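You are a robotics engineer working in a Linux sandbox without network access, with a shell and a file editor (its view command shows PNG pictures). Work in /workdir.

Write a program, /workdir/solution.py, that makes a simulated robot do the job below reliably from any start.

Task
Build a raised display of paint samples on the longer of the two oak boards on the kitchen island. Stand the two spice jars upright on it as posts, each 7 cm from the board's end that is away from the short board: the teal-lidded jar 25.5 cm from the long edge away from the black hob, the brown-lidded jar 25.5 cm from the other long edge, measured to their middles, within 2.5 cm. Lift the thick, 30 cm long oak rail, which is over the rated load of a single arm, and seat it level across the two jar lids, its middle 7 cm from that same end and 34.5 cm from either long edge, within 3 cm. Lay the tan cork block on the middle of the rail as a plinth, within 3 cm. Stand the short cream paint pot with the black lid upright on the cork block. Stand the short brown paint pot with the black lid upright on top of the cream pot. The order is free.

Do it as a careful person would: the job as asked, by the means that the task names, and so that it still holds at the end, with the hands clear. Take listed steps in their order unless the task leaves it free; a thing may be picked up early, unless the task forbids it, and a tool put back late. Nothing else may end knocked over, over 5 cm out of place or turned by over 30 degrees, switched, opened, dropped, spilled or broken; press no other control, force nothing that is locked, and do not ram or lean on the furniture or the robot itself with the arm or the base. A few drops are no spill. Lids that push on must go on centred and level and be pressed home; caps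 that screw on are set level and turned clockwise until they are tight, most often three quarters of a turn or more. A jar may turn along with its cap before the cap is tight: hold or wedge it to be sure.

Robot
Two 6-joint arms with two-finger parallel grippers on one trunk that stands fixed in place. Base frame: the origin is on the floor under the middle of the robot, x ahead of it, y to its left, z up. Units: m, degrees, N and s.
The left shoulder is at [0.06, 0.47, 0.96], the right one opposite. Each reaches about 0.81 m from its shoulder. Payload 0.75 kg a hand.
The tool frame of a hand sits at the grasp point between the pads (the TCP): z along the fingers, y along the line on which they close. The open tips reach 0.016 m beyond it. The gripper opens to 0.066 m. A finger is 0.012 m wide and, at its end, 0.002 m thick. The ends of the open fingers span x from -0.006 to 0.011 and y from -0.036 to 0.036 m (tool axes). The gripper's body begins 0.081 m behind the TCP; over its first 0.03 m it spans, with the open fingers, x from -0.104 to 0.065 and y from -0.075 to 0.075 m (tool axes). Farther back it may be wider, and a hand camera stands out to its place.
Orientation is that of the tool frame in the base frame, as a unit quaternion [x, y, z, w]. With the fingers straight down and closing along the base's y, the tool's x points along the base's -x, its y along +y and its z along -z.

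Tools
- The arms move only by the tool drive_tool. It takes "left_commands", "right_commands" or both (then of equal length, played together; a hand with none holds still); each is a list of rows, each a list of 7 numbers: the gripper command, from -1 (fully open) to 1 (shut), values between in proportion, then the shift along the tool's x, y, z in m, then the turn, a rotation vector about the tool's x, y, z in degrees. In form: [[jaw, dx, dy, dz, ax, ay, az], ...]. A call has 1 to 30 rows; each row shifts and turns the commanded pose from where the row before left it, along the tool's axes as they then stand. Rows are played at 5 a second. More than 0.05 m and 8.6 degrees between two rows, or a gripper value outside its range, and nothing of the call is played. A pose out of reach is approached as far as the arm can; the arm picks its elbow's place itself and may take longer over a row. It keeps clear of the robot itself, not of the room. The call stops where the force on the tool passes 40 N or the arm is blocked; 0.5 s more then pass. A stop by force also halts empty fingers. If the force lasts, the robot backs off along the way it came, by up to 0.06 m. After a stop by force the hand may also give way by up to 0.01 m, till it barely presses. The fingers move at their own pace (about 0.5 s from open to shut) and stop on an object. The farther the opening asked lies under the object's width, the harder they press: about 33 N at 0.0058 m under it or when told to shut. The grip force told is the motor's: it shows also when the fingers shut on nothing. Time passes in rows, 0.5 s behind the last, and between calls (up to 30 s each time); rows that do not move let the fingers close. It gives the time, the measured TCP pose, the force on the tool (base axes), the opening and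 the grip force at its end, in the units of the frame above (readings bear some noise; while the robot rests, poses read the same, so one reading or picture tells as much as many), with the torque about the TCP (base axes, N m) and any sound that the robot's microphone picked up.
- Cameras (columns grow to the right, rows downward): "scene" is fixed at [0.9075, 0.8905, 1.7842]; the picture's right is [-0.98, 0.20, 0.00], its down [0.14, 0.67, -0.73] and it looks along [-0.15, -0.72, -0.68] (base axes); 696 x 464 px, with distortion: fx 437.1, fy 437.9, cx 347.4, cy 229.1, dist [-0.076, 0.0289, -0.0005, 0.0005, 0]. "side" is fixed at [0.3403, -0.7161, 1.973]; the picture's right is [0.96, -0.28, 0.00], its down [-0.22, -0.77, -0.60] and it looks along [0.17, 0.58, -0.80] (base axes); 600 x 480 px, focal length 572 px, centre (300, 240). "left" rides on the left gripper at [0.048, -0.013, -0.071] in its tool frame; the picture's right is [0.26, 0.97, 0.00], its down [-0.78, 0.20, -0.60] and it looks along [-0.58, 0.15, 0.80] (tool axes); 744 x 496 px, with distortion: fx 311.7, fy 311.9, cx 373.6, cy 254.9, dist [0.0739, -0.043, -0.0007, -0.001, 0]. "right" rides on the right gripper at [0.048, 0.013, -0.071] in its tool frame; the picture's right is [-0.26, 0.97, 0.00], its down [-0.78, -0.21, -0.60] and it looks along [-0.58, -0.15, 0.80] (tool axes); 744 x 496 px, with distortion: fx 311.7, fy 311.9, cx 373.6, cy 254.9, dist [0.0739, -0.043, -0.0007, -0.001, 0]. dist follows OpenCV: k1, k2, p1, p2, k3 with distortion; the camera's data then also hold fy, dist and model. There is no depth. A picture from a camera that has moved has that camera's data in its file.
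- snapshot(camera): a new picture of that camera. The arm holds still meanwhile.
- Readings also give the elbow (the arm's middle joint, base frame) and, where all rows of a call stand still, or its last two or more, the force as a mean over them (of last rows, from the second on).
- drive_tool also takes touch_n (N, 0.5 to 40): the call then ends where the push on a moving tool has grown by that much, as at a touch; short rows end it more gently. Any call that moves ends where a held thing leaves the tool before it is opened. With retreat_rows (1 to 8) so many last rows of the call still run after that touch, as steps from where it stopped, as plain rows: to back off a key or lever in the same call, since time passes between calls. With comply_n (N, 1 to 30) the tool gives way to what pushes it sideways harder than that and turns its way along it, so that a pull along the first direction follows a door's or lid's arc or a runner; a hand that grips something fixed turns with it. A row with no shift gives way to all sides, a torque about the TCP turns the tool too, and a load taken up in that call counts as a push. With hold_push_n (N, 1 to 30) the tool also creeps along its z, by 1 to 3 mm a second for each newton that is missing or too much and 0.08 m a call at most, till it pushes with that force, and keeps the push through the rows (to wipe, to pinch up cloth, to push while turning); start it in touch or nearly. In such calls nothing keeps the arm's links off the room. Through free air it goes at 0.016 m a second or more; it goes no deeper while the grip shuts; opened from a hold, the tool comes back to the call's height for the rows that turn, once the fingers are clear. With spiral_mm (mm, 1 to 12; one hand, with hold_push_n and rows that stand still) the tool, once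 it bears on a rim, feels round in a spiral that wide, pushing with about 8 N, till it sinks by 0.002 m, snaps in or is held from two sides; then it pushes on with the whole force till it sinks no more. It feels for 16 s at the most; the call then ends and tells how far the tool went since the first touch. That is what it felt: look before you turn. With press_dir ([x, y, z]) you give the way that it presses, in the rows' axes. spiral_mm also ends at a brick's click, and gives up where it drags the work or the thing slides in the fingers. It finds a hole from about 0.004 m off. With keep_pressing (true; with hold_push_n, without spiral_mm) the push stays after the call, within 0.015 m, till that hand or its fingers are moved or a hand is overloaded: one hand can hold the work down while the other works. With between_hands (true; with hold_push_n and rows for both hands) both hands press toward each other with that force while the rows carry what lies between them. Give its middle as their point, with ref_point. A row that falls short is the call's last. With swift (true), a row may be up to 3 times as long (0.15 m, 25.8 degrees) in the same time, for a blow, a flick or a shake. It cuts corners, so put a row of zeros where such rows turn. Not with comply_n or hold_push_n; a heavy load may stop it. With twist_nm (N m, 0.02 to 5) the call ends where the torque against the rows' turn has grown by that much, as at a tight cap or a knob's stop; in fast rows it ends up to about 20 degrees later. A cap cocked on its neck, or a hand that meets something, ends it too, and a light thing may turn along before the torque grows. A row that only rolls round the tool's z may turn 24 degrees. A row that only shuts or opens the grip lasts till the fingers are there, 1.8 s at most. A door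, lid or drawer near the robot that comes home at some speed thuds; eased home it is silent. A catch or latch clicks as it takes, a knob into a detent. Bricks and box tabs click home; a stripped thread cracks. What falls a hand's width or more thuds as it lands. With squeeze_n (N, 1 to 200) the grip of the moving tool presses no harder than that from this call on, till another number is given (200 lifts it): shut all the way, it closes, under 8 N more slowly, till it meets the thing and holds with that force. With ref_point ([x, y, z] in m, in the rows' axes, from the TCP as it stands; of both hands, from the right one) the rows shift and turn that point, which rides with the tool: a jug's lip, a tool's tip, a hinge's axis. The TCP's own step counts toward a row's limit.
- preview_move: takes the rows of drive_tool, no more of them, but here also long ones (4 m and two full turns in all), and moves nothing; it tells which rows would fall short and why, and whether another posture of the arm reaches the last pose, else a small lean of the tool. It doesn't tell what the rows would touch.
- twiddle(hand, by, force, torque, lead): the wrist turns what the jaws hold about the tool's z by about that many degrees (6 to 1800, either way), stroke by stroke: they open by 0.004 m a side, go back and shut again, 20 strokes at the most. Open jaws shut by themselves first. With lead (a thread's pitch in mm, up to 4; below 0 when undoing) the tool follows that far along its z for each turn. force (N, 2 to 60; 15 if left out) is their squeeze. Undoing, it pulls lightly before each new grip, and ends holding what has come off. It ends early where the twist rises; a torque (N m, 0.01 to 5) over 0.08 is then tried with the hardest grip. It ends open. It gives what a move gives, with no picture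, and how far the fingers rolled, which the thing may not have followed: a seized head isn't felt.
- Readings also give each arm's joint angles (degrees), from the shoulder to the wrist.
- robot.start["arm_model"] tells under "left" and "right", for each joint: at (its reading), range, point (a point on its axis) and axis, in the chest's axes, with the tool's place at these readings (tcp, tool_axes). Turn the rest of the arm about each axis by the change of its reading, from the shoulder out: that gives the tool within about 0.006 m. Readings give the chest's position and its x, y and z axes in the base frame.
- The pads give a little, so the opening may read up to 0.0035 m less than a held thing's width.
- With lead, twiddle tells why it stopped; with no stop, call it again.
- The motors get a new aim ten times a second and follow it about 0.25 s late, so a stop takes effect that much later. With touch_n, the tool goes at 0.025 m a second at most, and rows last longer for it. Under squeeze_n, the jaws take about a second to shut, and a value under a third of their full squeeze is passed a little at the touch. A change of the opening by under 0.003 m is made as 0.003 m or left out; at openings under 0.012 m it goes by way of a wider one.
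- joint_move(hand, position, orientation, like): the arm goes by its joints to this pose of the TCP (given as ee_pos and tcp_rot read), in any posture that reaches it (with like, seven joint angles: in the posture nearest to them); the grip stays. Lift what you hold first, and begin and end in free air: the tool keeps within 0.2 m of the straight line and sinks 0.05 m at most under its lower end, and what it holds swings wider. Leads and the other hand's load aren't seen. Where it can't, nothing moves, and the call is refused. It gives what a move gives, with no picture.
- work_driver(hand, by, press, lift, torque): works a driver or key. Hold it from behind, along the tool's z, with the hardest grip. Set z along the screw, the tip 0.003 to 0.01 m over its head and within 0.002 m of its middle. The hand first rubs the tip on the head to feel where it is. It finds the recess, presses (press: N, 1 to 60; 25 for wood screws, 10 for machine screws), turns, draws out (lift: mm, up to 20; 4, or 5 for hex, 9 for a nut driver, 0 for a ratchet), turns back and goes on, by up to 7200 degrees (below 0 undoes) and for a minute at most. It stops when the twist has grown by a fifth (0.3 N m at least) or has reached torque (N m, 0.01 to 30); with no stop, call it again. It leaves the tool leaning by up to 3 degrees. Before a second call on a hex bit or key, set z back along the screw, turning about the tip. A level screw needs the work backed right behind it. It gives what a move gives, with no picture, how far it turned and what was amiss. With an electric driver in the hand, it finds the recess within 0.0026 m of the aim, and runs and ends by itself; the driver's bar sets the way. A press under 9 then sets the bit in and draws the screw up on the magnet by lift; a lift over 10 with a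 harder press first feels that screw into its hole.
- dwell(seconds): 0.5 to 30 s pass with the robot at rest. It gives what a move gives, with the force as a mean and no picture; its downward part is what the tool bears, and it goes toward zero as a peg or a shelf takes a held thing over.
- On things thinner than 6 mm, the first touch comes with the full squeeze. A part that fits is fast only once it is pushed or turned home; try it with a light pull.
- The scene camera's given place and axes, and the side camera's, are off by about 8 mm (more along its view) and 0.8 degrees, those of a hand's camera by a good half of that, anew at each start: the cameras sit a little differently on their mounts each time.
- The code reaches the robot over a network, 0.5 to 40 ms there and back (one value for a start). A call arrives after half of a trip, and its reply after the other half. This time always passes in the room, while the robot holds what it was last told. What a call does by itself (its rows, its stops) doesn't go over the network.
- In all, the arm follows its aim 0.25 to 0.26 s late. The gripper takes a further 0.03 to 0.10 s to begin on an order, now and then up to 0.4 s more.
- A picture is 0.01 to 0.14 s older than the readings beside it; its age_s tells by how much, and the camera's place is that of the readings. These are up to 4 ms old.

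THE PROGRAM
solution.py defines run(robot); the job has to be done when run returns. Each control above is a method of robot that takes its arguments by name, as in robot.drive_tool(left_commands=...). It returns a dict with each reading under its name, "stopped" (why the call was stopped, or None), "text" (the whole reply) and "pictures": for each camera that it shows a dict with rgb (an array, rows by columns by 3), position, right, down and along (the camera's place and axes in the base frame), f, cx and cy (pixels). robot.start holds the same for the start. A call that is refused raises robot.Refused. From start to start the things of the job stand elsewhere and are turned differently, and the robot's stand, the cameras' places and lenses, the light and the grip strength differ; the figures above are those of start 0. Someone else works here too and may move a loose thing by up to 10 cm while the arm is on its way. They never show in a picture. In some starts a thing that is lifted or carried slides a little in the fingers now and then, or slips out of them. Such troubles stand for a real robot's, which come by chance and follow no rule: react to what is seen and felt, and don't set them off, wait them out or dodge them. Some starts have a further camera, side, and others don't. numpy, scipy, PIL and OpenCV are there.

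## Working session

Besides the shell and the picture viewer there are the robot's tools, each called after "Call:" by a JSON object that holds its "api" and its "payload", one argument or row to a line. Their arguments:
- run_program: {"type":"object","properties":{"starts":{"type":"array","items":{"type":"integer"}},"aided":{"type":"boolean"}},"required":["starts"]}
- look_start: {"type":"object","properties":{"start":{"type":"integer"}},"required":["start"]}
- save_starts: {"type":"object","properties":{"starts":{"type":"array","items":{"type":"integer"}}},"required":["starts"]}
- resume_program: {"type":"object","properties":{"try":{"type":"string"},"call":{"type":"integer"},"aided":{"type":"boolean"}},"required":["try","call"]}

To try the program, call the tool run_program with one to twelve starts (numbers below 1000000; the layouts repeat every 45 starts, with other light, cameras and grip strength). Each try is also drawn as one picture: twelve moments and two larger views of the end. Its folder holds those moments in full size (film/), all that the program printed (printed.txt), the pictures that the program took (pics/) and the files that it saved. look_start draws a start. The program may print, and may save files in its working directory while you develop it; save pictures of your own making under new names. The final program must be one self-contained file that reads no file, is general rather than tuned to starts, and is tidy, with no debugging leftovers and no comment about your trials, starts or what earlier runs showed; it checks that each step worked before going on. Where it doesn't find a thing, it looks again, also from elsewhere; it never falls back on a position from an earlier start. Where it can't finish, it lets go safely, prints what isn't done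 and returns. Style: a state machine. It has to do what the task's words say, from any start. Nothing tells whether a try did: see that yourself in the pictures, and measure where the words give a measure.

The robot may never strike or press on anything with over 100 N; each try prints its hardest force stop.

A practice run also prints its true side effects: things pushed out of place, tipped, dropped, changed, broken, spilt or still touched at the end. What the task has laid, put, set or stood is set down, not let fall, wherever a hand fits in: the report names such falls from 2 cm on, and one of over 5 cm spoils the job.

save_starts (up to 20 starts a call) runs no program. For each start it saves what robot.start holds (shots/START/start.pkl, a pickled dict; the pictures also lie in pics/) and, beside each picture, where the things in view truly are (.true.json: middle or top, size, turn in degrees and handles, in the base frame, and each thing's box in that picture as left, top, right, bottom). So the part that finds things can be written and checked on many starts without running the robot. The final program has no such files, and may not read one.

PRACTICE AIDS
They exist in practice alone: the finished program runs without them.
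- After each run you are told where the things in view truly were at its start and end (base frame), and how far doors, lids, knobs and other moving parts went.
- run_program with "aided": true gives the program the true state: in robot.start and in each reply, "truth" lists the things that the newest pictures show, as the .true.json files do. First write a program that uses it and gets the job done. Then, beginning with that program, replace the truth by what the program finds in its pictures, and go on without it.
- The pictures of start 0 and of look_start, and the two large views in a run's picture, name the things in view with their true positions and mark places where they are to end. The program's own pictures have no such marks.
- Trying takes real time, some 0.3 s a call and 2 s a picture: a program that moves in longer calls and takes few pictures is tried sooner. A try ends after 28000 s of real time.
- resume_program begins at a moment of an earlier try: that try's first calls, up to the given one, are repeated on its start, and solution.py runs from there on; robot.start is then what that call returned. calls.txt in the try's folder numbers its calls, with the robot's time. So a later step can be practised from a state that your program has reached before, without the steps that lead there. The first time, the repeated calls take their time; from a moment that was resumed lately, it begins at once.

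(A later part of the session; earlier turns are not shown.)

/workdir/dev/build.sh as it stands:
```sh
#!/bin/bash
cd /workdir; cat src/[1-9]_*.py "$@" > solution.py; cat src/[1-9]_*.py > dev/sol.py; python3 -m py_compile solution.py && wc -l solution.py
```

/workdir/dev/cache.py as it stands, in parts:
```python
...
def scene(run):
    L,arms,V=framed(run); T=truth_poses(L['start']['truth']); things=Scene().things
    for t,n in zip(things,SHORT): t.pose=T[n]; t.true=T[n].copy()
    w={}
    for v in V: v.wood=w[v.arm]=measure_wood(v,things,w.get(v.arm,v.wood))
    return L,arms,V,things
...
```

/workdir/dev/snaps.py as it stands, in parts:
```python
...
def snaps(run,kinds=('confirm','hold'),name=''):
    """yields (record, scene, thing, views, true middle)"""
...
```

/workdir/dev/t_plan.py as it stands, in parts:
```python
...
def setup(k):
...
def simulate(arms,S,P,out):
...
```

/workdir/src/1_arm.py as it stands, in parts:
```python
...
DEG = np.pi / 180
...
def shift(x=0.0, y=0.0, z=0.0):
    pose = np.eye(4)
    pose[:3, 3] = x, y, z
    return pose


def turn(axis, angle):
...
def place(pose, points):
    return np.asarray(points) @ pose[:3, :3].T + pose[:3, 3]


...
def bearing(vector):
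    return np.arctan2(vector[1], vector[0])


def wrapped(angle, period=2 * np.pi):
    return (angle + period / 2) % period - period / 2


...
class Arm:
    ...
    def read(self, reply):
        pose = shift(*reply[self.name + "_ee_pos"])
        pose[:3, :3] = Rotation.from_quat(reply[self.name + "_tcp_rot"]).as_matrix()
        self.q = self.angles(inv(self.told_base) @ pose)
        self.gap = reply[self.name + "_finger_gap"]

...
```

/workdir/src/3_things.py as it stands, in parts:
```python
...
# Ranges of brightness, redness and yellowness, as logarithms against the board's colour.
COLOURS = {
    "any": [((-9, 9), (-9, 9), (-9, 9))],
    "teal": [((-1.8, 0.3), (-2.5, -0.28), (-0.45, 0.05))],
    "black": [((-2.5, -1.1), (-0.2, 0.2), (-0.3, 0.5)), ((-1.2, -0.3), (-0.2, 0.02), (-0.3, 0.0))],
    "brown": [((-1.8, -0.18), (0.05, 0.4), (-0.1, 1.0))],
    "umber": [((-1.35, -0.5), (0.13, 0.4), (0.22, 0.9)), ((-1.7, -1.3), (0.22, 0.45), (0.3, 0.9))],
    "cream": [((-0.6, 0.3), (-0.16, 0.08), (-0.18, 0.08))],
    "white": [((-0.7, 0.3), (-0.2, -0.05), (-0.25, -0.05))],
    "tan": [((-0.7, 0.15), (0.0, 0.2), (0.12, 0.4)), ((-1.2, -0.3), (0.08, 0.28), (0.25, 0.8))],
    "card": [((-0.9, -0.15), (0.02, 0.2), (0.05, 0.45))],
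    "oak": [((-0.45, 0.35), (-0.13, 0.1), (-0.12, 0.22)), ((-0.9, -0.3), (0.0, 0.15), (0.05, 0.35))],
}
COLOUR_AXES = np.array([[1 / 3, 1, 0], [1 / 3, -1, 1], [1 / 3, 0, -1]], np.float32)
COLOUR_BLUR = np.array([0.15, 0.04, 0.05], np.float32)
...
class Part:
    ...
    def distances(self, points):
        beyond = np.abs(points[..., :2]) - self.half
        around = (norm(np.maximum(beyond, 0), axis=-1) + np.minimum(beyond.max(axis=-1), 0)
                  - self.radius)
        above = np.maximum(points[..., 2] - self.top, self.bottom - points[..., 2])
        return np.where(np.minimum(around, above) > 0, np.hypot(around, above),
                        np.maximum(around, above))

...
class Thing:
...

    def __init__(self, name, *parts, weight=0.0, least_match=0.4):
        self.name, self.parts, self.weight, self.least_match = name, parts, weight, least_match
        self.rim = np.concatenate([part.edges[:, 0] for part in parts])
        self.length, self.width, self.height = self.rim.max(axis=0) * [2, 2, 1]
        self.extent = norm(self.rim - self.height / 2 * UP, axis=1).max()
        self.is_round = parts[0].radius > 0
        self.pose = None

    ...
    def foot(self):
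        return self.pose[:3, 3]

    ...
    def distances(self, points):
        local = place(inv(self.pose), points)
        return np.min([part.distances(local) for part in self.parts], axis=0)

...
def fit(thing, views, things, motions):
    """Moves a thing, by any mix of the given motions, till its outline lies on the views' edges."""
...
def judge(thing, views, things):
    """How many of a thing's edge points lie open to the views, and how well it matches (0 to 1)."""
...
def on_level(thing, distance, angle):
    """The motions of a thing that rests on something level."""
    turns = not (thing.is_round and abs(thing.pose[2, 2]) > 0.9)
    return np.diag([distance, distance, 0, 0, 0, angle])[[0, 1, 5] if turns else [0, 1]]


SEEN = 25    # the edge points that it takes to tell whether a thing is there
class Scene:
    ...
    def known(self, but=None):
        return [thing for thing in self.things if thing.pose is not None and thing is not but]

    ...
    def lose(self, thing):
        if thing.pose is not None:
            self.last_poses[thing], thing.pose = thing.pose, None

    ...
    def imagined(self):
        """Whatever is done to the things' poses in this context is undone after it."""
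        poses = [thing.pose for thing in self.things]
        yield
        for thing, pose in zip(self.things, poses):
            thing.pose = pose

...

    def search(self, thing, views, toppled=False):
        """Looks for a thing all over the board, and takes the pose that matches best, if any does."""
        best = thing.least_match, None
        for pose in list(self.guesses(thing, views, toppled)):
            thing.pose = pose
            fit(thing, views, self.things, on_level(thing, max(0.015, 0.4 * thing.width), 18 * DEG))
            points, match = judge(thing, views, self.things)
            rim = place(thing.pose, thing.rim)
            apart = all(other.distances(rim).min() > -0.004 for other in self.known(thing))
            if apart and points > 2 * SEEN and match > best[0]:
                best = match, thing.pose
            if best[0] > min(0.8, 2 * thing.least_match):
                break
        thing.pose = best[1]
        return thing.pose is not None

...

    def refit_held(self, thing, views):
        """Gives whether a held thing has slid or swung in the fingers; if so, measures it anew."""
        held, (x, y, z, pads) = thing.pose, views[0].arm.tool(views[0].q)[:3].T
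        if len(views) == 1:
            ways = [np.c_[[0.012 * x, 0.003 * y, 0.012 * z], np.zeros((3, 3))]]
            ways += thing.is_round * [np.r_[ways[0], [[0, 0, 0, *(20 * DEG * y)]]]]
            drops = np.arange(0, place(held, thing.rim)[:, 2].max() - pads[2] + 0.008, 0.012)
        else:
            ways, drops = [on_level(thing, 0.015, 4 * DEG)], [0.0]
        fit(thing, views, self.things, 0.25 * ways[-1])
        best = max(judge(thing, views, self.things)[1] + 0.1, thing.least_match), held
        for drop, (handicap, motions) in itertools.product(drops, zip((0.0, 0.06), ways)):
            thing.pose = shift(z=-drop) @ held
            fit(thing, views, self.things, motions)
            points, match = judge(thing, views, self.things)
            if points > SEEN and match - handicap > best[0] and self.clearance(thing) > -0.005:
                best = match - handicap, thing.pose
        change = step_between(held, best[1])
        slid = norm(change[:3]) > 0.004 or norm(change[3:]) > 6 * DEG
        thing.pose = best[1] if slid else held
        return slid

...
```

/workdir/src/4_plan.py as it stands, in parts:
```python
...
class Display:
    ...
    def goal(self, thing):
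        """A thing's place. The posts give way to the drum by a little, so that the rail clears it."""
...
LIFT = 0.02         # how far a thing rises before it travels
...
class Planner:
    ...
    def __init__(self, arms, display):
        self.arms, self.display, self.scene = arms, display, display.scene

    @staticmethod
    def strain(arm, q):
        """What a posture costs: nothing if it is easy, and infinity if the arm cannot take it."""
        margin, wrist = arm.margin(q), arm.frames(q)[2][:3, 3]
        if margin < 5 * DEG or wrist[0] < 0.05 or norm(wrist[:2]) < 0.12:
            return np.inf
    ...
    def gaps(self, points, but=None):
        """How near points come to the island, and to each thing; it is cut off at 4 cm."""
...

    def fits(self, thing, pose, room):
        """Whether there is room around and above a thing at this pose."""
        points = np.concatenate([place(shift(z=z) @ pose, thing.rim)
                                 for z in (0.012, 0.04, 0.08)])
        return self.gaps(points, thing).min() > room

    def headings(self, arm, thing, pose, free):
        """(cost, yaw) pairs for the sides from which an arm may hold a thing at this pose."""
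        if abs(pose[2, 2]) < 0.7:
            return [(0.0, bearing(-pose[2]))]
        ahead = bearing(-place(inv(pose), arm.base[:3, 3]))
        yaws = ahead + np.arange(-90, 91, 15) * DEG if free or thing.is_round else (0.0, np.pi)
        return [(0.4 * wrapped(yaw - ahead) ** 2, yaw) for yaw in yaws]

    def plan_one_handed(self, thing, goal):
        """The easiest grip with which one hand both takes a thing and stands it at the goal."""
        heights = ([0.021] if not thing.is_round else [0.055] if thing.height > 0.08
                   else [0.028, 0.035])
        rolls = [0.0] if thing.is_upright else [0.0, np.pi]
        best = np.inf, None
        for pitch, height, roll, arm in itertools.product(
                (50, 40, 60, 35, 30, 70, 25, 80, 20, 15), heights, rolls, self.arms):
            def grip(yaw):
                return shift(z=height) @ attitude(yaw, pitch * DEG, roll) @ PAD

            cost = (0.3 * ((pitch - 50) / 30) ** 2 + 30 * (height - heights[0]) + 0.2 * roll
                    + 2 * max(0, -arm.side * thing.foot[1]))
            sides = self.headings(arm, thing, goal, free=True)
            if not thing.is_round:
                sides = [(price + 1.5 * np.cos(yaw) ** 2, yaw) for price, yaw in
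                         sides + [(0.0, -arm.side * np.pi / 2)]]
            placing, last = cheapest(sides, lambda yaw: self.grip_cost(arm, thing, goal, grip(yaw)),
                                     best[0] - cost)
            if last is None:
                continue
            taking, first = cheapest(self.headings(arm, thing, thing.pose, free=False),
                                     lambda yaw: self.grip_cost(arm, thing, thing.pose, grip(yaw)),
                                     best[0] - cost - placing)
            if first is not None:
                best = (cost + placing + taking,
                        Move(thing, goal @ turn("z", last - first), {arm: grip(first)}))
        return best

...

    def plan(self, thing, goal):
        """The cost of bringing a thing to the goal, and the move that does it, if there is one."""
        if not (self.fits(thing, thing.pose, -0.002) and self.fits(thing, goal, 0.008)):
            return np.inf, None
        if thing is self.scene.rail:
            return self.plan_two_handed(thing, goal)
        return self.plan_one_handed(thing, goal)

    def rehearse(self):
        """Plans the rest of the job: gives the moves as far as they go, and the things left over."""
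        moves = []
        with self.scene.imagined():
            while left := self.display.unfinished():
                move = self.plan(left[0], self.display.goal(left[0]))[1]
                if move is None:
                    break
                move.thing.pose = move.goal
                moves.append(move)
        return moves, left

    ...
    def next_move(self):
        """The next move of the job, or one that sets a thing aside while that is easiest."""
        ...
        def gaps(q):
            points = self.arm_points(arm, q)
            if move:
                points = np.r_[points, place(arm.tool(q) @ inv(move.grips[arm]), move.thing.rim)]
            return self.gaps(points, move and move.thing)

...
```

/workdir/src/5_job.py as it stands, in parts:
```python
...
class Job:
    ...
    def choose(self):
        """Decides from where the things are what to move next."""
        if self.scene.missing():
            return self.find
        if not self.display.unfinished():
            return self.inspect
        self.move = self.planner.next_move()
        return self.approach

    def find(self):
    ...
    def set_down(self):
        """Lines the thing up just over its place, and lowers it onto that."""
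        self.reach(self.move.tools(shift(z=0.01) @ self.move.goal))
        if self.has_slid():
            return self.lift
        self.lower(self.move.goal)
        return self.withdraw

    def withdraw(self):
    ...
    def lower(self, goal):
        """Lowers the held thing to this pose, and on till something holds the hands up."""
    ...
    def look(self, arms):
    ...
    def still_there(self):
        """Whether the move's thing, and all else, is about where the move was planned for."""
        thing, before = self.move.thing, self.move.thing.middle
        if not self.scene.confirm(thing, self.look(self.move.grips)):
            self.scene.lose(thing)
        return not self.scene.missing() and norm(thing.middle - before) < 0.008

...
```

```bash
cd /workdir; python3 - <<'E'
p='src/3_things.py'; s=open(p).read()
a=s.index('COLOURS = {'); b=s.index('COLOUR_AXES')
s=s[:a]+'''COLOURS = {
    "any": [((-9, 9), (-9, 9), (-9, 9))],
    "teal": [((-1.8, 0.3), (-2.5, -0.28), (-0.45, 0.05))],
    "black": [((-2.5, -1.1), (-0.2, 0.3), (-0.3, 0.55)), ((-1.2, -0.3), (-0.2, 0.02), (-0.3, 0.0))],
    "brown": [((-2.0, -0.18), (0.05, 0.45), (-0.1, 1.0))],
    "umber": [((-1.35, -0.45), (0.13, 0.42), (0.22, 1.0)), ((-1.8, -1.3), (0.2, 0.45), (0.3, 1.0))],
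    "cream": [((-0.7, 0.4), (-0.16, 0.08), (-0.2, 0.1)), ((-0.3, 0.1), (0.0, 0.14), (-0.15, 0.03))],
    "white": [((-0.7, 0.3), (-0.2, -0.05), (-0.25, -0.05))],
    "tan": [((-0.7, 0.15), (0.0, 0.2), (0.12, 0.4)), ((-1.3, -0.3), (0.08, 0.34), (0.25, 0.85))],
    "card": [((-0.9, -0.15), (0.02, 0.2), (0.05, 0.45))],
    "oak": [((-0.45, 0.35), (-0.13, 0.1), (-0.12, 0.22)), ((-1.0, -0.3), (0.0, 0.23), (0.05, 0.42))],
}
'''+s[b:]
open(p,'w').write(s)
E
bash dev/build.sh dev/hook.py dev/tail.py; cd dev; cat > t_absent.py <<'E'
from snaps import *
import collections
R=collections.defaultdict(lambda:([],[],[])); rng=np.random.default_rng(0)
for run in sys.argv[1:]:
    for s,S,t,V,mid in list(snaps(run,('confirm',)))[:34]:
        if mid is None or norm(mid-t.middle)>.008: continue
        p=t.pose
        for k in (0,1):
            a=rng.uniform(0,7); d=k*rng.uniform(.03,.1); t.pose=shift(d*np.cos(a),d*np.sin(a))@p
            if judge(t,V,S.things)[0]<SEEN: continue
            fit(t,V,S.things,on_level(t,.012,8*DEG)); R[t.name][k].append(judge(t,V,S.things)[1])
            if not k: R[t.name][2].append(norm(mid-t.middle)*1000)
            if not k and R[t.name][k][-1]<.5: print(run[-8:],t.name,os.path.basename(V[0].file),len(V),judge(t,V,S.things))
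for k,(a,b,e) in R.items(): print(k,len(a),'present',np.percentile(a,[0,5,50]),'absent',np.percentile(b,[50,90,100]),'err',np.percentile(e,[50,95,100]))
E
python3 t_absent.py ../runs/012_* ../runs/013_*
```

```text
1640 solution.py
3_start1 cream pot 398_left.png 1 (96, np.float64(0.2895094037305126))
teal-lidded jar 72 present [0.68 0.77 0.9 ] absent [0.18 0.48 0.57] err [1.83 4.96 6.46]
brown-lidded jar 69 present [0.65 0.7  0.85] absent [0.33 0.56 0.63] err [1.91 4.35 6.3 ]
cream pot 103 present [0.29 0.6  0.82] absent [0.11 0.29 0.55] err [1.29 2.96 4.03]
rail 73 present [0.62 0.71 0.86] absent [0.46 0.66 0.77] err [2.11 4.52 5.33]
cork block 83 present [0.53 0.76 0.87] absent [0.26 0.47 0.64] err [1.78 3.19 4.09]
brown pot 60 present [0.66 0.69 0.82] absent [0.11 0.43 0.62] err [1.83 3.65 5.81]
```

```bash
cd /workdir; python3 - <<'E'
p='src/3_things.py'; s=open(p).read()
a=s.index('    def search(self'); b=s.index('    def refit_held')
s=s[:a]+'''    def best_match(self, thing, views, guesses, least):
        """The pose near any of the guesses that matches best, or None if none passes least."""
        best = least, None
        for thing.pose in guesses:
            fit(thing, views, self.things, on_level(thing, max(0.015, 0.4 * thing.width), 18 * DEG))
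            points, match = judge(thing, views, self.things)
            rim = place(thing.pose, thing.rim)
            apart = all(other.distances(rim).min() > -0.004 for other in self.known(thing))
            if apart and points > 2 * SEEN and match > best[0]:
                best = match, thing.pose
                if match > min(0.85, 2 * thing.least_match):
                    break
        return best[1]

    def search(self, thing, views, toppled=False):
        """Looks for a thing all over the board; gives whether it was found."""
        guesses = list(self.guesses(thing, views, toppled))
        thing.pose = self.best_match(thing, views, guesses, thing.least_match)
        return thing.pose is not None

    def confirm(self, thing, views):
        """Measures a thing anew. It is lost if it does not match its place, or another one better.

        Gives whether the views show enough of its place to tell.
        """
        if judge(thing, views, self.things)[0] < SEEN:
            return False
        before, sight = thing.pose, bearing(thing.middle - views[0].pose[:3, 3])
        fit(thing, views, self.things, on_level(thing, 0.012, 8 * DEG))
        match = judge(thing, views, self.things)[1]
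        around = [shift(reach * np.cos(way), reach * np.sin(way)) @ before
                  for reach in (0.03, 0.055, 0.08) for way in sight + np.arange(8) * np.pi / 4]
        with self.imagined():
            rival = self.best_match(thing, views, around, match + 0.1) if match < 0.78 else None
        if match < thing.least_match or rival is not None:
            thing.pose = before
            self.lose(thing)
        return True

'''+s[b:]
s=s.replace("least_match=0.4)","least_match=0.45)")
open(p,'w').write(s)
E
bash dev/build.sh dev/hook.py dev/tail.py; cd dev; cat > t_absent.py <<'E'
from snaps import *
import collections
R=collections.defaultdict(collections.Counter); rng=np.random.default_rng(0)
for run in sys.argv[1:]:
    for s,S,t,V,mid in list(snaps(run,('confirm',)))[:26]:
        if mid is None or norm(mid-t.middle)>.008 or len(V)>2: continue
        p=t.pose
        for k in (0,1):
            a=rng.uniform(0,7); d=k*rng.uniform(.03,.1); t.pose=q=shift(d*np.cos(a),d*np.sin(a))@p
            r=S.confirm(t,V); res='blind' if not r else 'lost' if t.pose is None else 'stay' if norm((t.pose-q)[:3,3])<.008 else 'moved'
            R[t.name]['PA'[k]+res]+=1
            if (k,res) in ((0,'lost'),(0,'moved'),(1,'stay')):
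                if t.pose is None: t.pose=p
                print(run[-8:],t.name,os.path.basename(V[0].file),'PA'[k],res,'%.3f'%d,'%d %.2f'%judge(t,V,S.things))
for k,c in R.items(): print(k,sorted(c.items()))
E
(python3 t_absent.py ../runs/012_* ../runs/013_start1? > /tmp/a.txt & python3 t_absent.py ../runs/013_start? > /tmp/b.txt; wait; cat /tmp/a.txt /tmp/b.txt)
```

```text
1652 solution.py
teal-lidded jar [('Ablind', 3), ('Alost', 25), ('Pstay', 28)]
brown-lidded jar [('Ablind', 3), ('Alost', 25), ('Pstay', 28)]
cream pot [('Ablind', 3), ('Alost', 29), ('Pstay', 32)]
rail [('Ablind', 1), ('Alost', 27), ('Pstay', 28)]
cork block [('Ablind', 3), ('Alost', 24), ('Amoved', 1), ('Pstay', 28)]
brown pot [('Ablind', 3), ('Alost', 23), ('Pstay', 26)]
3_start9 rail 163_left.png P lost 0.000 132 0.67
teal-lidded jar [('Ablind', 5), ('Alost', 27), ('Pstay', 32)]
brown-lidded jar [('Ablind', 4), ('Alost', 27), ('Amoved', 1), ('Pstay', 32)]
rail [('Ablind', 1), ('Alost', 30), ('Amoved', 2), ('Plost', 1), ('Pstay', 32)]
cork block [('Ablind', 5), ('Alost', 37), ('Pblind', 4), ('Pstay', 38)]
cream pot [('Ablind', 5), ('Alost', 37), ('Amoved', 1), ('Pstay', 43)]
brown pot [('Alost', 16), ('Pstay', 16)]
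```

```bash
cd /workdir; python3 - <<'E'
p='src/3_things.py'; s=open(p).read()
s=s.replace("match + 0.1) if match < 0.78 else None","match + 0.14) if match < 0.75 else None")
open(p,'w').write(s)
p='src/5_job.py'; s=open(p).read()
s=s.replace('''        if not self.scene.confirm(thing, self.look(self.move.grips)):
            self.scene.lose(thing)
''','''        self.scene.confirm(thing, self.look(self.move.grips))
''')
s=s.replace('''        self.move = self.planner.next_move()
''','''        self.move = self.planner.next_move()
        self.planner.attempts[self.move.thing] += 1
''')
s=s.replace('''        self.lower(self.move.goal)
        return self.withdraw''','''        self.lower(self.move.goal)
        self.planner.attempts[self.move.thing] = 0
        return self.withdraw''')
open(p,'w').write(s)
p='src/4_plan.py'; s=open(p).read()
s=s.replace('''        self.arms, self.display, self.scene = arms, display, display.scene
''','''        self.arms, self.display, self.scene = arms, display, display.scene
        self.attempts = dict.fromkeys(self.scene.things, 0)

    def detour(self, thing):
        """How far aside the hand had best come at a thing, after attempts that came to nothing."""
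        return (0, 0, 35, -35, 60, -60)[self.attempts[thing] % 6] * DEG
''')
s=s.replace('''        return [(0.4 * wrapped(yaw - ahead) ** 2, yaw) for yaw in yaws]''','''        return [(0.4 * wrapped(yaw - ahead - self.detour(thing)) ** 2, yaw) for yaw in yaws]''')
s=s.replace('''            cost = (0.3 * ((pitch - 50) / 30) ** 2 + 30 * (height - heights[0]) + 0.2 * roll
                    + 2 * max(0, -arm.side * thing.foot[1]))''','''            cost = (1.1 * ((pitch - 50) * DEG - self.detour(thing)) ** 2 + 0.2 * roll
                    + 30 * (height - heights[0]) + 2 * max(0, -arm.side * thing.foot[1]))''')
open(p,'w').write(s)
E
bash dev/build.sh dev/hook.py dev/tail.py; cd dev; cat > t_moved.py <<'E'
from t_plan import *
rng=np.random.default_rng(int(sys.argv[1])); topple=len(sys.argv)>3; bad=0
for n in range(int(sys.argv[2])):
    k=int(rng.integers(45)); arms,S,P,b=setup(k); D=P.display; order=list(D.tolerances); i=int(rng.choice([0,1,4,4,5,5]) if topple else rng.integers(6)); t=order[i]
    if S.cream_pot.foot[0]<.13 and S.cream_pot.foot[1]<.18: S.cream_pot.pose=shift(.2,.23)
    for o in order[:i]: o.pose=D.goal(o)@turn('z',np.pi/2*(o is S.cork))
    p=t.pose
    while True:
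        a=rng.uniform(0,7); d=rng.uniform(.04,.1); t.pose=shift(d*np.cos(a),d*np.sin(a))@p@turn('z',rng.normal()*.1)
        if topple: t.pose=shift(0,-np.sign(p[1,3])*rng.uniform(0,.1),t.width/2)@t.pose@turn('z',rng.uniform(0,7))@turn('x',np.pi/2)@shift(z=-t.height/2)
        rim=place(t.pose,t.rim)
        if t is S.rail and d<.07: break
        if t is not S.rail and min(o.distances(rim).min() for o in S.known(t))>.01 and rim[:,0].min()>-.005 and abs(rim[:,1]).max()<.35: break
    out=[]; m=t.middle; yaw=bearing(t.pose[:,2 if topple else 0])/DEG; t0=time.process_time()
    try: simulate(arms,S,P,out)
    except Trouble as e: out.append('TROUBLE %s'%e)
    if 'TROUBLE' in out[-1] or 'PARK' in ''.join(out) or float(out[0].split()[1])>4 or topple: print(k,b[:2],t.name,m[:2],'yaw %.0f %.0fs'%(yaw,time.process_time()-t0),*[o for j,o in enumerate(out) if j==0 or 'PARK' in o or 'TROUBLE' in o],flush=True)
E
(timeout 550 python3 t_moved.py 1 45 > /tmp/a.txt & timeout 550 python3 t_moved.py 2 45 > /tmp/b.txt; wait; cat /tmp/a.txt /tmp/b.txt | cut -c1-200)
```

```text
1658 solution.py
17 [0.34 0.09] rail [0.23 0.06] yaw -90 7s TROUBLE no way was found to move the rail
39 [0.34 0.04] rail [ 0.19 -0.04] yaw -95 14s TROUBLE no way was found to move the rail
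35 [0.34 0.04] rail [ 0.2  -0.03] yaw -85 6s rail 6.1 l p15 h20 y-80>-85 r p10 h20 y90>85 11|
24 [0.4  0.04] rail [0.26 0.04] yaw -91 6s rail 5.7 l p5 h20 y-76>-75 r p4 h20 y54>55 11|
36 [0.34 0.04] rail [ 0.21 -0.06] yaw -89 13s TROUBLE no way was found to move the rail
10 [0.34 0.04] cream pot [0.13 0.09] yaw -160 9s TROUBLE no way was found to move the cream pot
1 [0.34 0.04] rail [ 0.23 -0.05] yaw -90 14s TROUBLE no way was found to move the rail
14 [0.34 0.04] rail [ 0.23 -0.04] yaw -99 13s TROUBLE no way was found to move the rail
28 [0.34 0.04] rail [ 0.18 -0.02] yaw -101 5s rail 5.2 l p10 h20 y-86>-75 r p10 h20 y74>85 11|
16 [0.34 0.04] rail [0.2  0.04] yaw -89 5s rail 7.1 l p5 h20 y-84>-85 r p20 h20 y86>85 11|
2 [0.4  0.04] rail [0.24 0.05] yaw -96 11s TROUBLE no way was found to move the rail
24 [0.4  0.04] rail [0.2  0.06] yaw -97 11s TROUBLE no way was found to move the rail
32 [ 0.4  -0.01] cream pot [0.1  0.13] yaw -57 0s TROUBLE no way was found to move the cream pot
26 [0.4  0.09] rail [ 0.2  -0.06] yaw -82 15s TROUBLE no way was found to move the rail
```

```bash
cd /workdir; cd dev; (timeout 500 python3 t_moved.py 3 14 t > /tmp/a.txt & timeout 500 python3 t_moved.py 4 14 t > /tmp/b.txt; wait; cat /tmp/a.txt /tmp/b.txt | sed 's/no way was found to move the//' | cut -c1-150)
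```

```text
36 [0.34 0.04] teal-lidded jar [0.09 0.15] yaw -38 10s TROUBLE  teal-lidded jar
11 [0.34 0.04] cream pot [0.19 0.23] yaw 29 6s TROUBLE  cream pot
27 [0.34 0.04] cream pot [0.21 0.17] yaw 179 7s TROUBLE  cream pot
13 [0.34 0.09] brown pot [ 0.12 -0.27] yaw -29 1s brow 1.6 r p15 h31 y151>73 13|
41 [0.34 0.04] brown-lidded jar [ 0.07 -0.07] yaw 100 8s TROUBLE  brown-lidded jar
21 [0.4  0.04] brown-lidded jar [ 0.09 -0.16] yaw -20 8s TROUBLE  brown-lidded jar
22 [0.34 0.04] brown pot [ 0.07 -0.23] yaw -143 1s brow 1.5 r p30 h25 y37>40 13|
18 [ 0.34 -0.01] cream pot [0.1  0.18] yaw 118 0s TROUBLE  cream pot
30 [0.4  0.04] cream pot [0.08 0.23] yaw 163 4s crea 2.5 l p40 h37 y-17>-47 14|
22 [0.34 0.04] cream pot [0.28 0.22] yaw 60 6s TROUBLE  cream pot
0 [0.34 0.04] brown pot [ 0.14 -0.25] yaw -174 1s brow 0.8 r p35 h30 y6>55 14|
24 [0.4  0.04] cream pot [0.2  0.29] yaw 28 6s TROUBLE  cream pot
7 [0.34 0.09] cream pot [0.32 0.21] yaw 123 2s crea 0.7 l p40 h30 y-57>-47 13|
4 [0.34 0.04] brown-lidded jar [ 0.09 -0.17] yaw -135 7s brow 1.8 r p35 h53 y45>20 12|
32 [ 0.4  -0.01] brown pot [ 0.1  -0.27] yaw 83 2s brow 2.4 r p15 h25 y-97>19 13|
2 [0.4  0.04] cream pot [0.05 0.16] yaw -90 0s TROUBLE  cream pot
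25 [0.34 0.04] brown pot [ 0.1  -0.19] yaw 104 4s TROUBLE  brown pot
39 [0.34 0.04] cream pot [0.17 0.2 ] yaw 164 7s TROUBLE  cream pot
3 [0.4  0.09] brown-lidded jar [ 0.11 -0.14] yaw 171 14s brow 0.6 r p40 h57 y-9>34 12|
36 [0.34 0.04] brown pot [ 0.09 -0.3 ] yaw 163 1s brow 0.8 r p35 h30 y-17>55 13|
44 [ 0.34 -0.01] brown-lidded jar [ 0.11 -0.17] yaw -125 9s brow 1.8 r p15 h58 y55>31 13|
13 [0.34 0.09] cream pot [0.26 0.22] yaw 31 6s TROUBLE  cream pot
0 [0.34 0.04] brown pot [ 0.11 -0.16] yaw -176 0s TROUBLE  brown pot
44 [ 0.34 -0.01] teal-lidded jar [0.1  0.11] yaw 130 11s teal 1.7 l p40 h57 y-50>-78 12|
44 [ 0.34 -0.01] brown pot [ 0.11 -0.24] yaw -81 1s brow 0.7 r p40 h30 y99>53 13|
6 [ 0.34 -0.01] teal-lidded jar [0.04 0.08] yaw 105 8s teal 0.8 l p35 h57 y-75>-78 12|
25 [0.34 0.04] cream pot [0.28 0.17] yaw 175 7s TROUBLE  cream pot
0 [0.34 0.04] cream pot [0.13 0.24] yaw 32 2s crea 1.2 l p20 h31 y-148>-21 13|
```

```bash
cd /workdir; python3 - <<'E'
p='src/4_plan.py'; s=open(p).read()
a=s.index('    def fits('); b=s.index('    def headings')
s=s[:a]+'''    def fits(self, thing, pose, room, headroom=LIFT):
        """Whether there is room around and above a thing at this pose."""
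        points = [place(shift(z=z) @ pose, thing.rim) for z in np.linspace(0.012, headroom, 3)]
        return self.gaps(np.concatenate(points), thing).min() > room

'''+s[b:]
s=s.replace('''    def plan(self, thing, goal):''','''    def plan(self, thing, goal, headroom=LIFT):''')
s=s.replace('''self.fits(thing, thing.pose, -0.002) and''','''self.fits(thing, thing.pose, -0.002, headroom) and''')
s=s.replace('''self.plan(left[0], self.display.goal(left[0]))[1]''','''self.plan(left[0], self.display.goal(left[0]), headroom=0.08)[1]''')
open(p,'w').write(s)
E
bash dev/build.sh dev/hook.py dev/tail.py
```

```text
1657 solution.py
```

Call:
{"api": "run_program", "payload": {
  "starts": [1,4,9,15,16,17,18,19,20,21,22,23],
  "aided": true
}}

```text
start 1: the program ran to its end; ended at 482 s after 298 calls; force stops 0; side effects: none; picture: runs/014_start1/film.png
truly, at the start (base frame, m): spice jar middle [0.39, 0.25, 0.954], turned 180.0 degrees; long oak board top [0.884, 0.05, 0.904], turned 180.0 degrees; spice jar middle [0.39, -0.17, 0.954], turned 180.0 degrees; oak plinth rail middle [0.57, 0.04, 1.034], turned -90.0 degrees; cork sanding block middle [0.4, 0.34, 0.918], turned 180.0 degrees; cream touch-up paint pot middle [0.553, 0.335, 0.928], turned 159.0 degrees; brown touch-up paint pot middle [0.41, -0.26, 0.928], turned 180.0 degrees; lid middle [0.39, 0.25, 0.998], turned 180.0 degrees; lid middle [0.39, -0.17, 0.998], turned 180.0 degrees; white cable drum middle [0.57, 0.04, 0.959], turned 180.0 degrees
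truly, at the end (base frame, m): spice jar middle [0.409, 0.13, 0.954], turned 170.0 degrees; long oak board top [0.884, 0.05, 0.904], turned 180.0 degrees; spice jar middle [0.413, -0.053, 0.954], turned 174.0 degrees; oak plinth rail middle [0.411, 0.039, 1.027], turned -88.0 degrees; cork sanding block middle [0.412, 0.04, 1.061], turned 90.0 degrees; cream touch-up paint pot middle [0.411, 0.039, 1.099], turned 154.0 degrees; brown touch-up paint pot middle [0.413, 0.04, 1.147], turned 179.0 degrees; lid middle [0.409, 0.13, 0.998], turned 170.0 degrees; lid middle [0.413, -0.053, 0.998], turned 174.0 degrees
The display is built.

start 4: the program ran to its end; ended at 457 s after 288 calls; force stops 0; side effects: none; picture: runs/014_start4/film.png
truly, at the start (base frame, m): spice jar middle [0.39, 0.25, 0.954], turned 180.0 degrees; long oak board top [0.884, 0.05, 0.904], turned 180.0 degrees; spice jar middle [0.39, -0.17, 0.954], turned 180.0 degrees; oak plinth rail middle [0.57, 0.04, 1.034], turned -90.0 degrees; cork sanding block middle [0.4, 0.34, 0.918], turned 180.0 degrees; cream touch-up paint pot middle [0.579, 0.316, 0.928], turned 101.0 degrees; brown touch-up paint pot middle [0.41, -0.26, 0.928], turned 180.0 degrees; lid middle [0.39, 0.25, 0.998], turned 180.0 degrees; lid middle [0.39, -0.17, 0.998], turned 180.0 degrees; white cable drum middle [0.57, 0.04, 0.959], turned 180.0 degrees
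truly, at the end (base frame, m): spice jar middle [0.414, 0.125, 0.954], turned 170.0 degrees; long oak board top [0.884, 0.05, 0.904], turned -180.0 degrees; spice jar middle [0.413, -0.051, 0.954], turned 174.0 degrees; oak plinth rail middle [0.412, 0.039, 1.027], turned -91.0 degrees; cork sanding block middle [0.414, 0.041, 1.061], turned 92.0 degrees; cream touch-up paint pot middle [0.413, 0.041, 1.099], turned 83.0 degrees; brown touch-up paint pot middle [0.412, 0.042, 1.147], turned -170.0 degrees; lid middle [0.414, 0.125, 0.998], turned 170.0 degrees; lid middle [0.413, -0.051, 0.998], turned 174.0 degrees
The display is built.

start 9: the program ran to its end; ended at 488 s after 308 calls; force stops 0; side effects: none; picture: runs/014_start9/film.png
truly, at the start (base frame, m): spice jar middle [0.39, 0.2, 0.954], turned -180.0 degrees; long oak board top [0.884, 0.0, 0.904], turned -180.0 degrees; spice jar middle [0.39, -0.22, 0.954], turned -180.0 degrees; oak plinth rail middle [0.57, -0.01, 1.034], turned -90.0 degrees; cork sanding block middle [0.4, 0.29, 0.918], turned -180.0 degrees; cream touch-up paint pot middle [0.536, 0.254, 0.928], turned 52.0 degrees; brown touch-up paint pot middle [0.41, -0.31, 0.928], turned -180.0 degrees; lid middle [0.39, -0.22, 0.998], turned 180.0 degrees; lid middle [0.39, 0.2, 0.998], turned 180.0 degrees
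truly, at the end (base frame, m): spice jar middle [0.405, 0.078, 0.954], turned 171.0 degrees; long oak board top [0.884, 0.0, 0.904], turned -180.0 degrees; spice jar middle [0.411, -0.105, 0.954], turned -156.0 degrees; oak plinth rail middle [0.409, -0.016, 1.027], turned -88.0 degrees; cork sanding block middle [0.406, -0.022, 1.061], turned 90.0 degrees; cream touch-up paint pot middle [0.404, -0.023, 1.099], turned 51.0 degrees; brown touch-up paint pot middle [0.404, -0.022, 1.147], turned 178.0 degrees; lid middle [0.411, -0.105, 0.998], turned -156.0 degrees; lid middle [0.405, 0.078, 0.998], turned 171.0 degrees
The display is built.

start 15: the program ran to its end; ended at 452 s after 296 calls; force stops 0; side effects: none; picture: runs/014_start15/film.png
truly, at the start (base frame, m): spice jar middle [0.39, 0.25, 0.954], turned 180.0 degrees; long oak board top [0.884, 0.05, 0.904], turned 180.0 degrees; spice jar middle [0.39, -0.17, 0.954], turned 180.0 degrees; oak plinth rail middle [0.57, 0.04, 1.034], turned -90.0 degrees; cork sanding block middle [0.4, 0.34, 0.918], turned 180.0 degrees; cream touch-up paint pot middle [0.546, 0.331, 0.928], turned 53.0 degrees; brown touch-up paint pot middle [0.41, -0.26, 0.928], turned 180.0 degrees; lid middle [0.39, 0.25, 0.998], turned 180.0 degrees; lid middle [0.39, -0.17, 0.998], turned 180.0 degrees; white cable drum middle [0.57, 0.04, 0.959], turned 180.0 degrees
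truly, at the end (base frame, m): spice jar middle [0.413, 0.126, 0.954], turned 170.0 degrees; long oak board top [0.884, 0.05, 0.904], turned 180.0 degrees; spice jar middle [0.411, -0.052, 0.954], turned 174.0 degrees; oak plinth rail middle [0.412, 0.039, 1.027], turned -91.0 degrees; cork sanding block middle [0.414, 0.04, 1.061], turned 89.0 degrees; cream touch-up paint pot middle [0.413, 0.039, 1.099], turned 48.0 degrees; brown touch-up paint pot middle [0.412, 0.04, 1.147], turned 174.0 degrees; lid middle [0.413, 0.126, 0.998], turned 170.0 degrees; lid middle [0.411, -0.052, 0.998], turned 174.0 degrees
The display is built.

start 16: the program ran to its end; ended at 466 s after 294 calls; force stops 0; side effects: none; picture: runs/014_start16/film.png
truly, at the start (base frame, m): spice jar middle [0.39, 0.25, 0.954], turned -180.0 degrees; long oak board top [0.884, 0.05, 0.904], turned -180.0 degrees; spice jar middle [0.39, -0.17, 0.954], turned -180.0 degrees; oak plinth rail middle [0.57, 0.04, 1.034], turned -90.0 degrees; cork sanding block middle [0.4, 0.34, 0.918], turned -180.0 degrees; cream touch-up paint pot middle [0.642, 0.326, 0.928], turned 91.0 degrees; brown touch-up paint pot middle [0.41, -0.26, 0.928], turned -180.0 degrees; lid middle [0.39, 0.25, 0.998], turned 180.0 degrees; lid middle [0.39, -0.17, 0.998], turned 180.0 degrees; white cable drum middle [0.57, 0.04, 0.959], turned 180.0 degrees
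truly, at the end (base frame, m): spice jar middle [0.412, 0.127, 0.954], turned 169.0 degrees; long oak board top [0.884, 0.05, 0.904], turned 180.0 degrees; spice jar middle [0.411, -0.051, 0.954], turned 174.0 degrees; oak plinth rail middle [0.412, 0.04, 1.027], turned -90.0 degrees; cork sanding block middle [0.41, 0.037, 1.061], turned 86.0 degrees; cream touch-up paint pot middle [0.405, 0.039, 1.099], turned 53.0 degrees; brown touch-up paint pot middle [0.404, 0.042, 1.147], turned -140.0 degrees; lid middle [0.412, 0.127, 0.998], turned 169.0 degrees; lid middle [0.411, -0.051, 0.998], turned 174.0 degrees
The display is built.

start 17: the program ran to its end; ended at 457 s after 296 calls; force stops 0; side effects: none; picture: runs/014_start17/film.png
truly, at the start (base frame, m): spice jar middle [0.39, 0.3, 0.954], turned 180.0 degrees; long oak board top [0.884, 0.1, 0.904], turned 180.0 degrees; spice jar middle [0.39, -0.12, 0.954], turned 180.0 degrees; oak plinth rail middle [0.57, 0.09, 1.034], turned -90.0 degrees; cork sanding block middle [0.4, 0.39, 0.918], turned 180.0 degrees; cream touch-up paint pot middle [0.541, 0.274, 0.928], turned -130.0 degrees; brown touch-up paint pot middle [0.41, -0.21, 0.928], turned 180.0 degrees; lid middle [0.39, 0.3, 0.998], turned 180.0 degrees; lid middle [0.39, -0.12, 0.998], turned 180.0 degrees; white cable drum middle [0.57, 0.09, 0.959], turned -180.0 degrees
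truly, at the end (base frame, m): spice jar middle [0.413, 0.177, 0.954], turned 167.0 degrees; long oak board top [0.884, 0.1, 0.904], turned -180.0 degrees; spice jar middle [0.413, -0.002, 0.954], turned 172.0 degrees; oak plinth rail middle [0.413, 0.086, 1.027], turned -90.0 degrees; cork sanding block middle [0.415, 0.083, 1.061], turned 89.0 degrees; cream touch-up paint pot middle [0.413, 0.082, 1.099], turned -127.0 degrees; brown touch-up paint pot middle [0.408, 0.081, 1.147], turned -173.0 degrees; lid middle [0.413, 0.177, 0.998], turned 167.0 degrees
The display is built.

start 18: the program ran to its end; ended at 460 s after 295 calls; force stops 0; side effects: none; picture: runs/014_start18/film.png
truly, at the start (base frame, m): spice jar middle [0.39, 0.2, 0.954], turned -180.0 degrees; long oak board top [0.884, 0.0, 0.904], turned -180.0 degrees; spice jar middle [0.39, -0.22, 0.954], turned -180.0 degrees; oak plinth rail middle [0.57, -0.01, 1.034], turned -90.0 degrees; cork sanding block middle [0.4, 0.29, 0.918], turned -180.0 degrees; cream touch-up paint pot middle [0.484, 0.17, 0.928], turned -88.0 degrees; brown touch-up paint pot middle [0.41, -0.31, 0.928], turned -180.0 degrees; lid middle [0.39, -0.22, 0.998], turned 180.0 degrees; lid middle [0.39, 0.2, 0.998], turned 180.0 degrees
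truly, at the end (base frame, m): spice jar middle [0.41, 0.082, 0.954], turned 172.0 degrees; long oak board top [0.884, 0.0, 0.904], turned 180.0 degrees; spice jar middle [0.41, -0.101, 0.954], turned -155.0 degrees; oak plinth rail middle [0.418, -0.01, 1.027], turned -90.0 degrees; cork sanding block middle [0.418, -0.015, 1.061], turned 90.0 degrees; cream touch-up paint pot middle [0.416, -0.017, 1.099], turned -77.0 degrees; brown touch-up paint pot middle [0.416, -0.017, 1.147], turned 178.0 degrees; lid middle [0.41, -0.101, 0.998], turned -155.0 degrees; lid middle [0.41, 0.082, 0.998], turned 172.0 degrees
The display is built.

start 19: the program ran to its end; ended at 491 s after 305 calls; force stops 0; side effects: none; picture: runs/014_start19/film.png
truly, at the start (base frame, m): spice jar middle [0.39, 0.25, 0.954], turned 180.0 degrees; long oak board top [0.884, 0.05, 0.904], turned 180.0 degrees; spice jar middle [0.39, -0.17, 0.954], turned 180.0 degrees; oak plinth rail middle [0.57, 0.04, 1.034], turned -90.0 degrees; cork sanding block middle [0.4, 0.34, 0.918], turned 180.0 degrees; cream touch-up paint pot middle [0.583, 0.288, 0.928], turned 99.0 degrees; brown touch-up paint pot middle [0.41, -0.26, 0.928], turned 180.0 degrees; lid middle [0.39, 0.25, 0.998], turned 180.0 degrees; lid middle [0.39, -0.17, 0.998], turned 180.0 degrees; white cable drum middle [0.57, 0.04, 0.959], turned 180.0 degrees
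truly, at the end (base frame, m): spice jar middle [0.415, 0.126, 0.954], turned 169.0 degrees; long oak board top [0.884, 0.05, 0.904], turned -180.0 degrees; spice jar middle [0.409, -0.055, 0.954], turned 174.0 degrees; oak plinth rail middle [0.411, 0.038, 1.027], turned -92.0 degrees; cork sanding block middle [0.412, 0.035, 1.061], turned 88.0 degrees; cream touch-up paint pot middle [0.41, 0.036, 1.099], turned 68.0 degrees; brown touch-up paint pot middle [0.408, 0.038, 1.147], turned -126.0 degrees; lid middle [0.415, 0.126, 0.998], turned 169.0 degrees; lid middle [0.409, -0.055, 0.998], turned 174.0 degrees
truly, parts that move: right island door turns from 0 (shut) to 100 (open) degrees: 0 at the start, 0 to 0 on the way, 0 at the end
The display is built.

start 20: the program ran to its end; ended at 466 s after 302 calls; force stops 0; side effects: none; picture: runs/014_start20/film.png
truly, at the start (base frame, m): spice jar middle [0.39, 0.25, 0.954], turned 180.0 degrees; long oak board top [0.884, 0.05, 0.904], turned 180.0 degrees; spice jar middle [0.39, -0.17, 0.954], turned 180.0 degrees; oak plinth rail middle [0.57, 0.04, 1.034], turned -90.0 degrees; cork sanding block middle [0.4, 0.34, 0.918], turned 180.0 degrees; cream touch-up paint pot middle [0.541, 0.24, 0.928], turned 116.0 degrees; brown touch-up paint pot middle [0.41, -0.26, 0.928], turned 180.0 degrees; lid middle [0.39, 0.25, 0.998], turned 180.0 degrees; lid middle [0.39, -0.17, 0.998], turned 180.0 degrees; white cable drum middle [0.57, 0.04, 0.959], turned 180.0 degrees
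truly, at the end (base frame, m): spice jar middle [0.414, 0.127, 0.954], turned 170.0 degrees; long oak board top [0.884, 0.05, 0.904], turned -180.0 degrees; spice jar middle [0.413, -0.052, 0.954], turned 174.0 degrees; oak plinth rail middle [0.413, 0.04, 1.027], turned -90.0 degrees; cork sanding block middle [0.415, 0.036, 1.061], turned 90.0 degrees; cream touch-up paint pot middle [0.415, 0.033, 1.099], turned 120.0 degrees; brown touch-up paint pot middle [0.414, 0.034, 1.147], turned 172.0 degrees; lid middle [0.414, 0.127, 0.998], turned 170.0 degrees; lid middle [0.413, -0.052, 0.998], turned 174.0 degrees
The display is built.

start 21: the program ran to its end; ended at 647 s after 363 calls; force stops 0; side effects: spice jar tipped; spice jar tipped; spice jar on the floor; spice jar/cap on the floor; picture: runs/014_start21/film.png
truly, at the start (base frame, m): spice jar middle [0.44, 0.25, 0.954], turned -180.0 degrees; long oak board top [0.934, 0.05, 0.904], turned -180.0 degrees; spice jar middle [0.44, -0.17, 0.954], turned -180.0 degrees; oak plinth rail middle [0.62, 0.04, 1.034], turned -90.0 degrees; cork sanding block middle [0.45, 0.34, 0.918], turned -180.0 degrees; cream touch-up paint pot middle [0.69, 0.294, 0.928], turned 135.0 degrees; brown touch-up paint pot middle [0.46, -0.26, 0.928], turned -180.0 degrees; lid middle [0.44, 0.25, 0.998], turned 180.0 degrees; lid middle [0.44, -0.17, 0.998], turned 180.0 degrees
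truly, at the end (base frame, m): spice jar middle [0.247, 0.087, 0.053], turned -60.0 degrees; long oak board top [0.934, 0.05, 0.904], turned 180.0 degrees; spice jar middle [0.37, -0.139, 0.892], turned -2.0 degrees; oak plinth rail middle [0.453, -0.05, 0.924], turned -30.0 degrees; cork sanding block middle [0.45, 0.34, 0.918], turned -180.0 degrees; cream touch-up paint pot middle [0.69, 0.294, 0.928], turned 135.0 degrees; brown touch-up paint pot middle [0.46, -0.26, 0.928], turned -180.0 degrees; lid middle [0.37, -0.184, 0.891], turned -2.0 degrees
Trouble in find: the teal-lidded jar is nowhere to be seen
Trouble in find: the teal-lidded jar is nowhere to be seen
Trouble in find: the teal-lidded jar is nowhere to be seen
Not done: placing the teal-lidded jar, placing the brown-lidded jar, placing the rail, placing the cork block, placing the cream pot, placing the brown pot

start 22: the program ran to its end; ended at 488 s after 312 calls; force stops 0; side effects: none; picture: runs/014_start22/film.png
truly, at the start (base frame, m): spice jar middle [0.39, 0.25, 0.954], turned -180.0 degrees; long oak board top [0.884, 0.05, 0.904], turned -180.0 degrees; spice jar middle [0.39, -0.17, 0.954], turned -180.0 degrees; oak plinth rail middle [0.57, 0.04, 1.034], turned -90.0 degrees; cork sanding block middle [0.4, 0.34, 0.918], turned -180.0 degrees; cream touch-up paint pot middle [0.57, 0.266, 0.928], turned -145.0 degrees; brown touch-up paint pot middle [0.41, -0.26, 0.928], turned -180.0 degrees; lid middle [0.39, 0.25, 0.998], turned 180.0 degrees; lid middle [0.39, -0.17, 0.998], turned 180.0 degrees; white cable drum middle [0.57, 0.04, 0.959], turned 180.0 degrees
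truly, at the end (base frame, m): spice jar middle [0.41, 0.13, 0.954], turned 170.0 degrees; long oak board top [0.884, 0.05, 0.904], turned -180.0 degrees; spice jar middle [0.412, -0.054, 0.954], turned 173.0 degrees; oak plinth rail middle [0.412, 0.04, 1.027], turned -90.0 degrees; cork sanding block middle [0.414, 0.035, 1.061], turned 90.0 degrees; cream touch-up paint pot middle [0.412, 0.033, 1.099], turned -159.0 degrees; brown touch-up paint pot middle [0.412, 0.035, 1.147], turned -180.0 degrees; lid middle [0.41, 0.13, 0.998], turned 170.0 degrees; lid middle [0.412, -0.054, 0.998], turned 173.0 degrees
The display is built.

start 23: the program ran to its end; ended at 497 s after 313 calls; force stops 0; side effects: none; picture: runs/014_start23/film.png
truly, at the start (base frame, m): spice jar middle [0.39, 0.25, 0.954], turned 180.0 degrees; long oak board top [0.884, 0.05, 0.904], turned 180.0 degrees; spice jar middle [0.39, -0.17, 0.954], turned 180.0 degrees; oak plinth rail middle [0.57, 0.04, 1.034], turned -90.0 degrees; cork sanding block middle [0.4, 0.34, 0.918], turned 180.0 degrees; cream touch-up paint pot middle [0.634, 0.268, 0.928], turned -171.0 degrees; brown touch-up paint pot middle [0.41, -0.26, 0.928], turned 180.0 degrees; lid middle [0.39, 0.25, 0.998], turned 180.0 degrees; lid middle [0.39, -0.17, 0.998], turned 180.0 degrees; white cable drum middle [0.57, 0.04, 0.959], turned -180.0 degrees
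truly, at the end (base frame, m): spice jar middle [0.413, 0.125, 0.954], turned 169.0 degrees; long oak board top [0.884, 0.05, 0.904], turned -180.0 degrees; spice jar middle [0.411, -0.052, 0.954], turned 173.0 degrees; oak plinth rail middle [0.413, 0.039, 1.027], turned -91.0 degrees; cork sanding block middle [0.415, 0.039, 1.061], turned 90.0 degrees; cream touch-up paint pot middle [0.417, 0.038, 1.099], turned 158.0 degrees; brown touch-up paint pot middle [0.417, 0.038, 1.147], turned 177.0 degrees; lid middle [0.413, 0.125, 0.998], turned 169.0 degrees; lid middle [0.411, -0.052, 0.998], turned 173.0 degrees
truly, parts that move: right island door turns from 0 (shut) to 100 (open) degrees: 0 at the start, 0 to 0 on the way, 0 at the end
The display is built.
```

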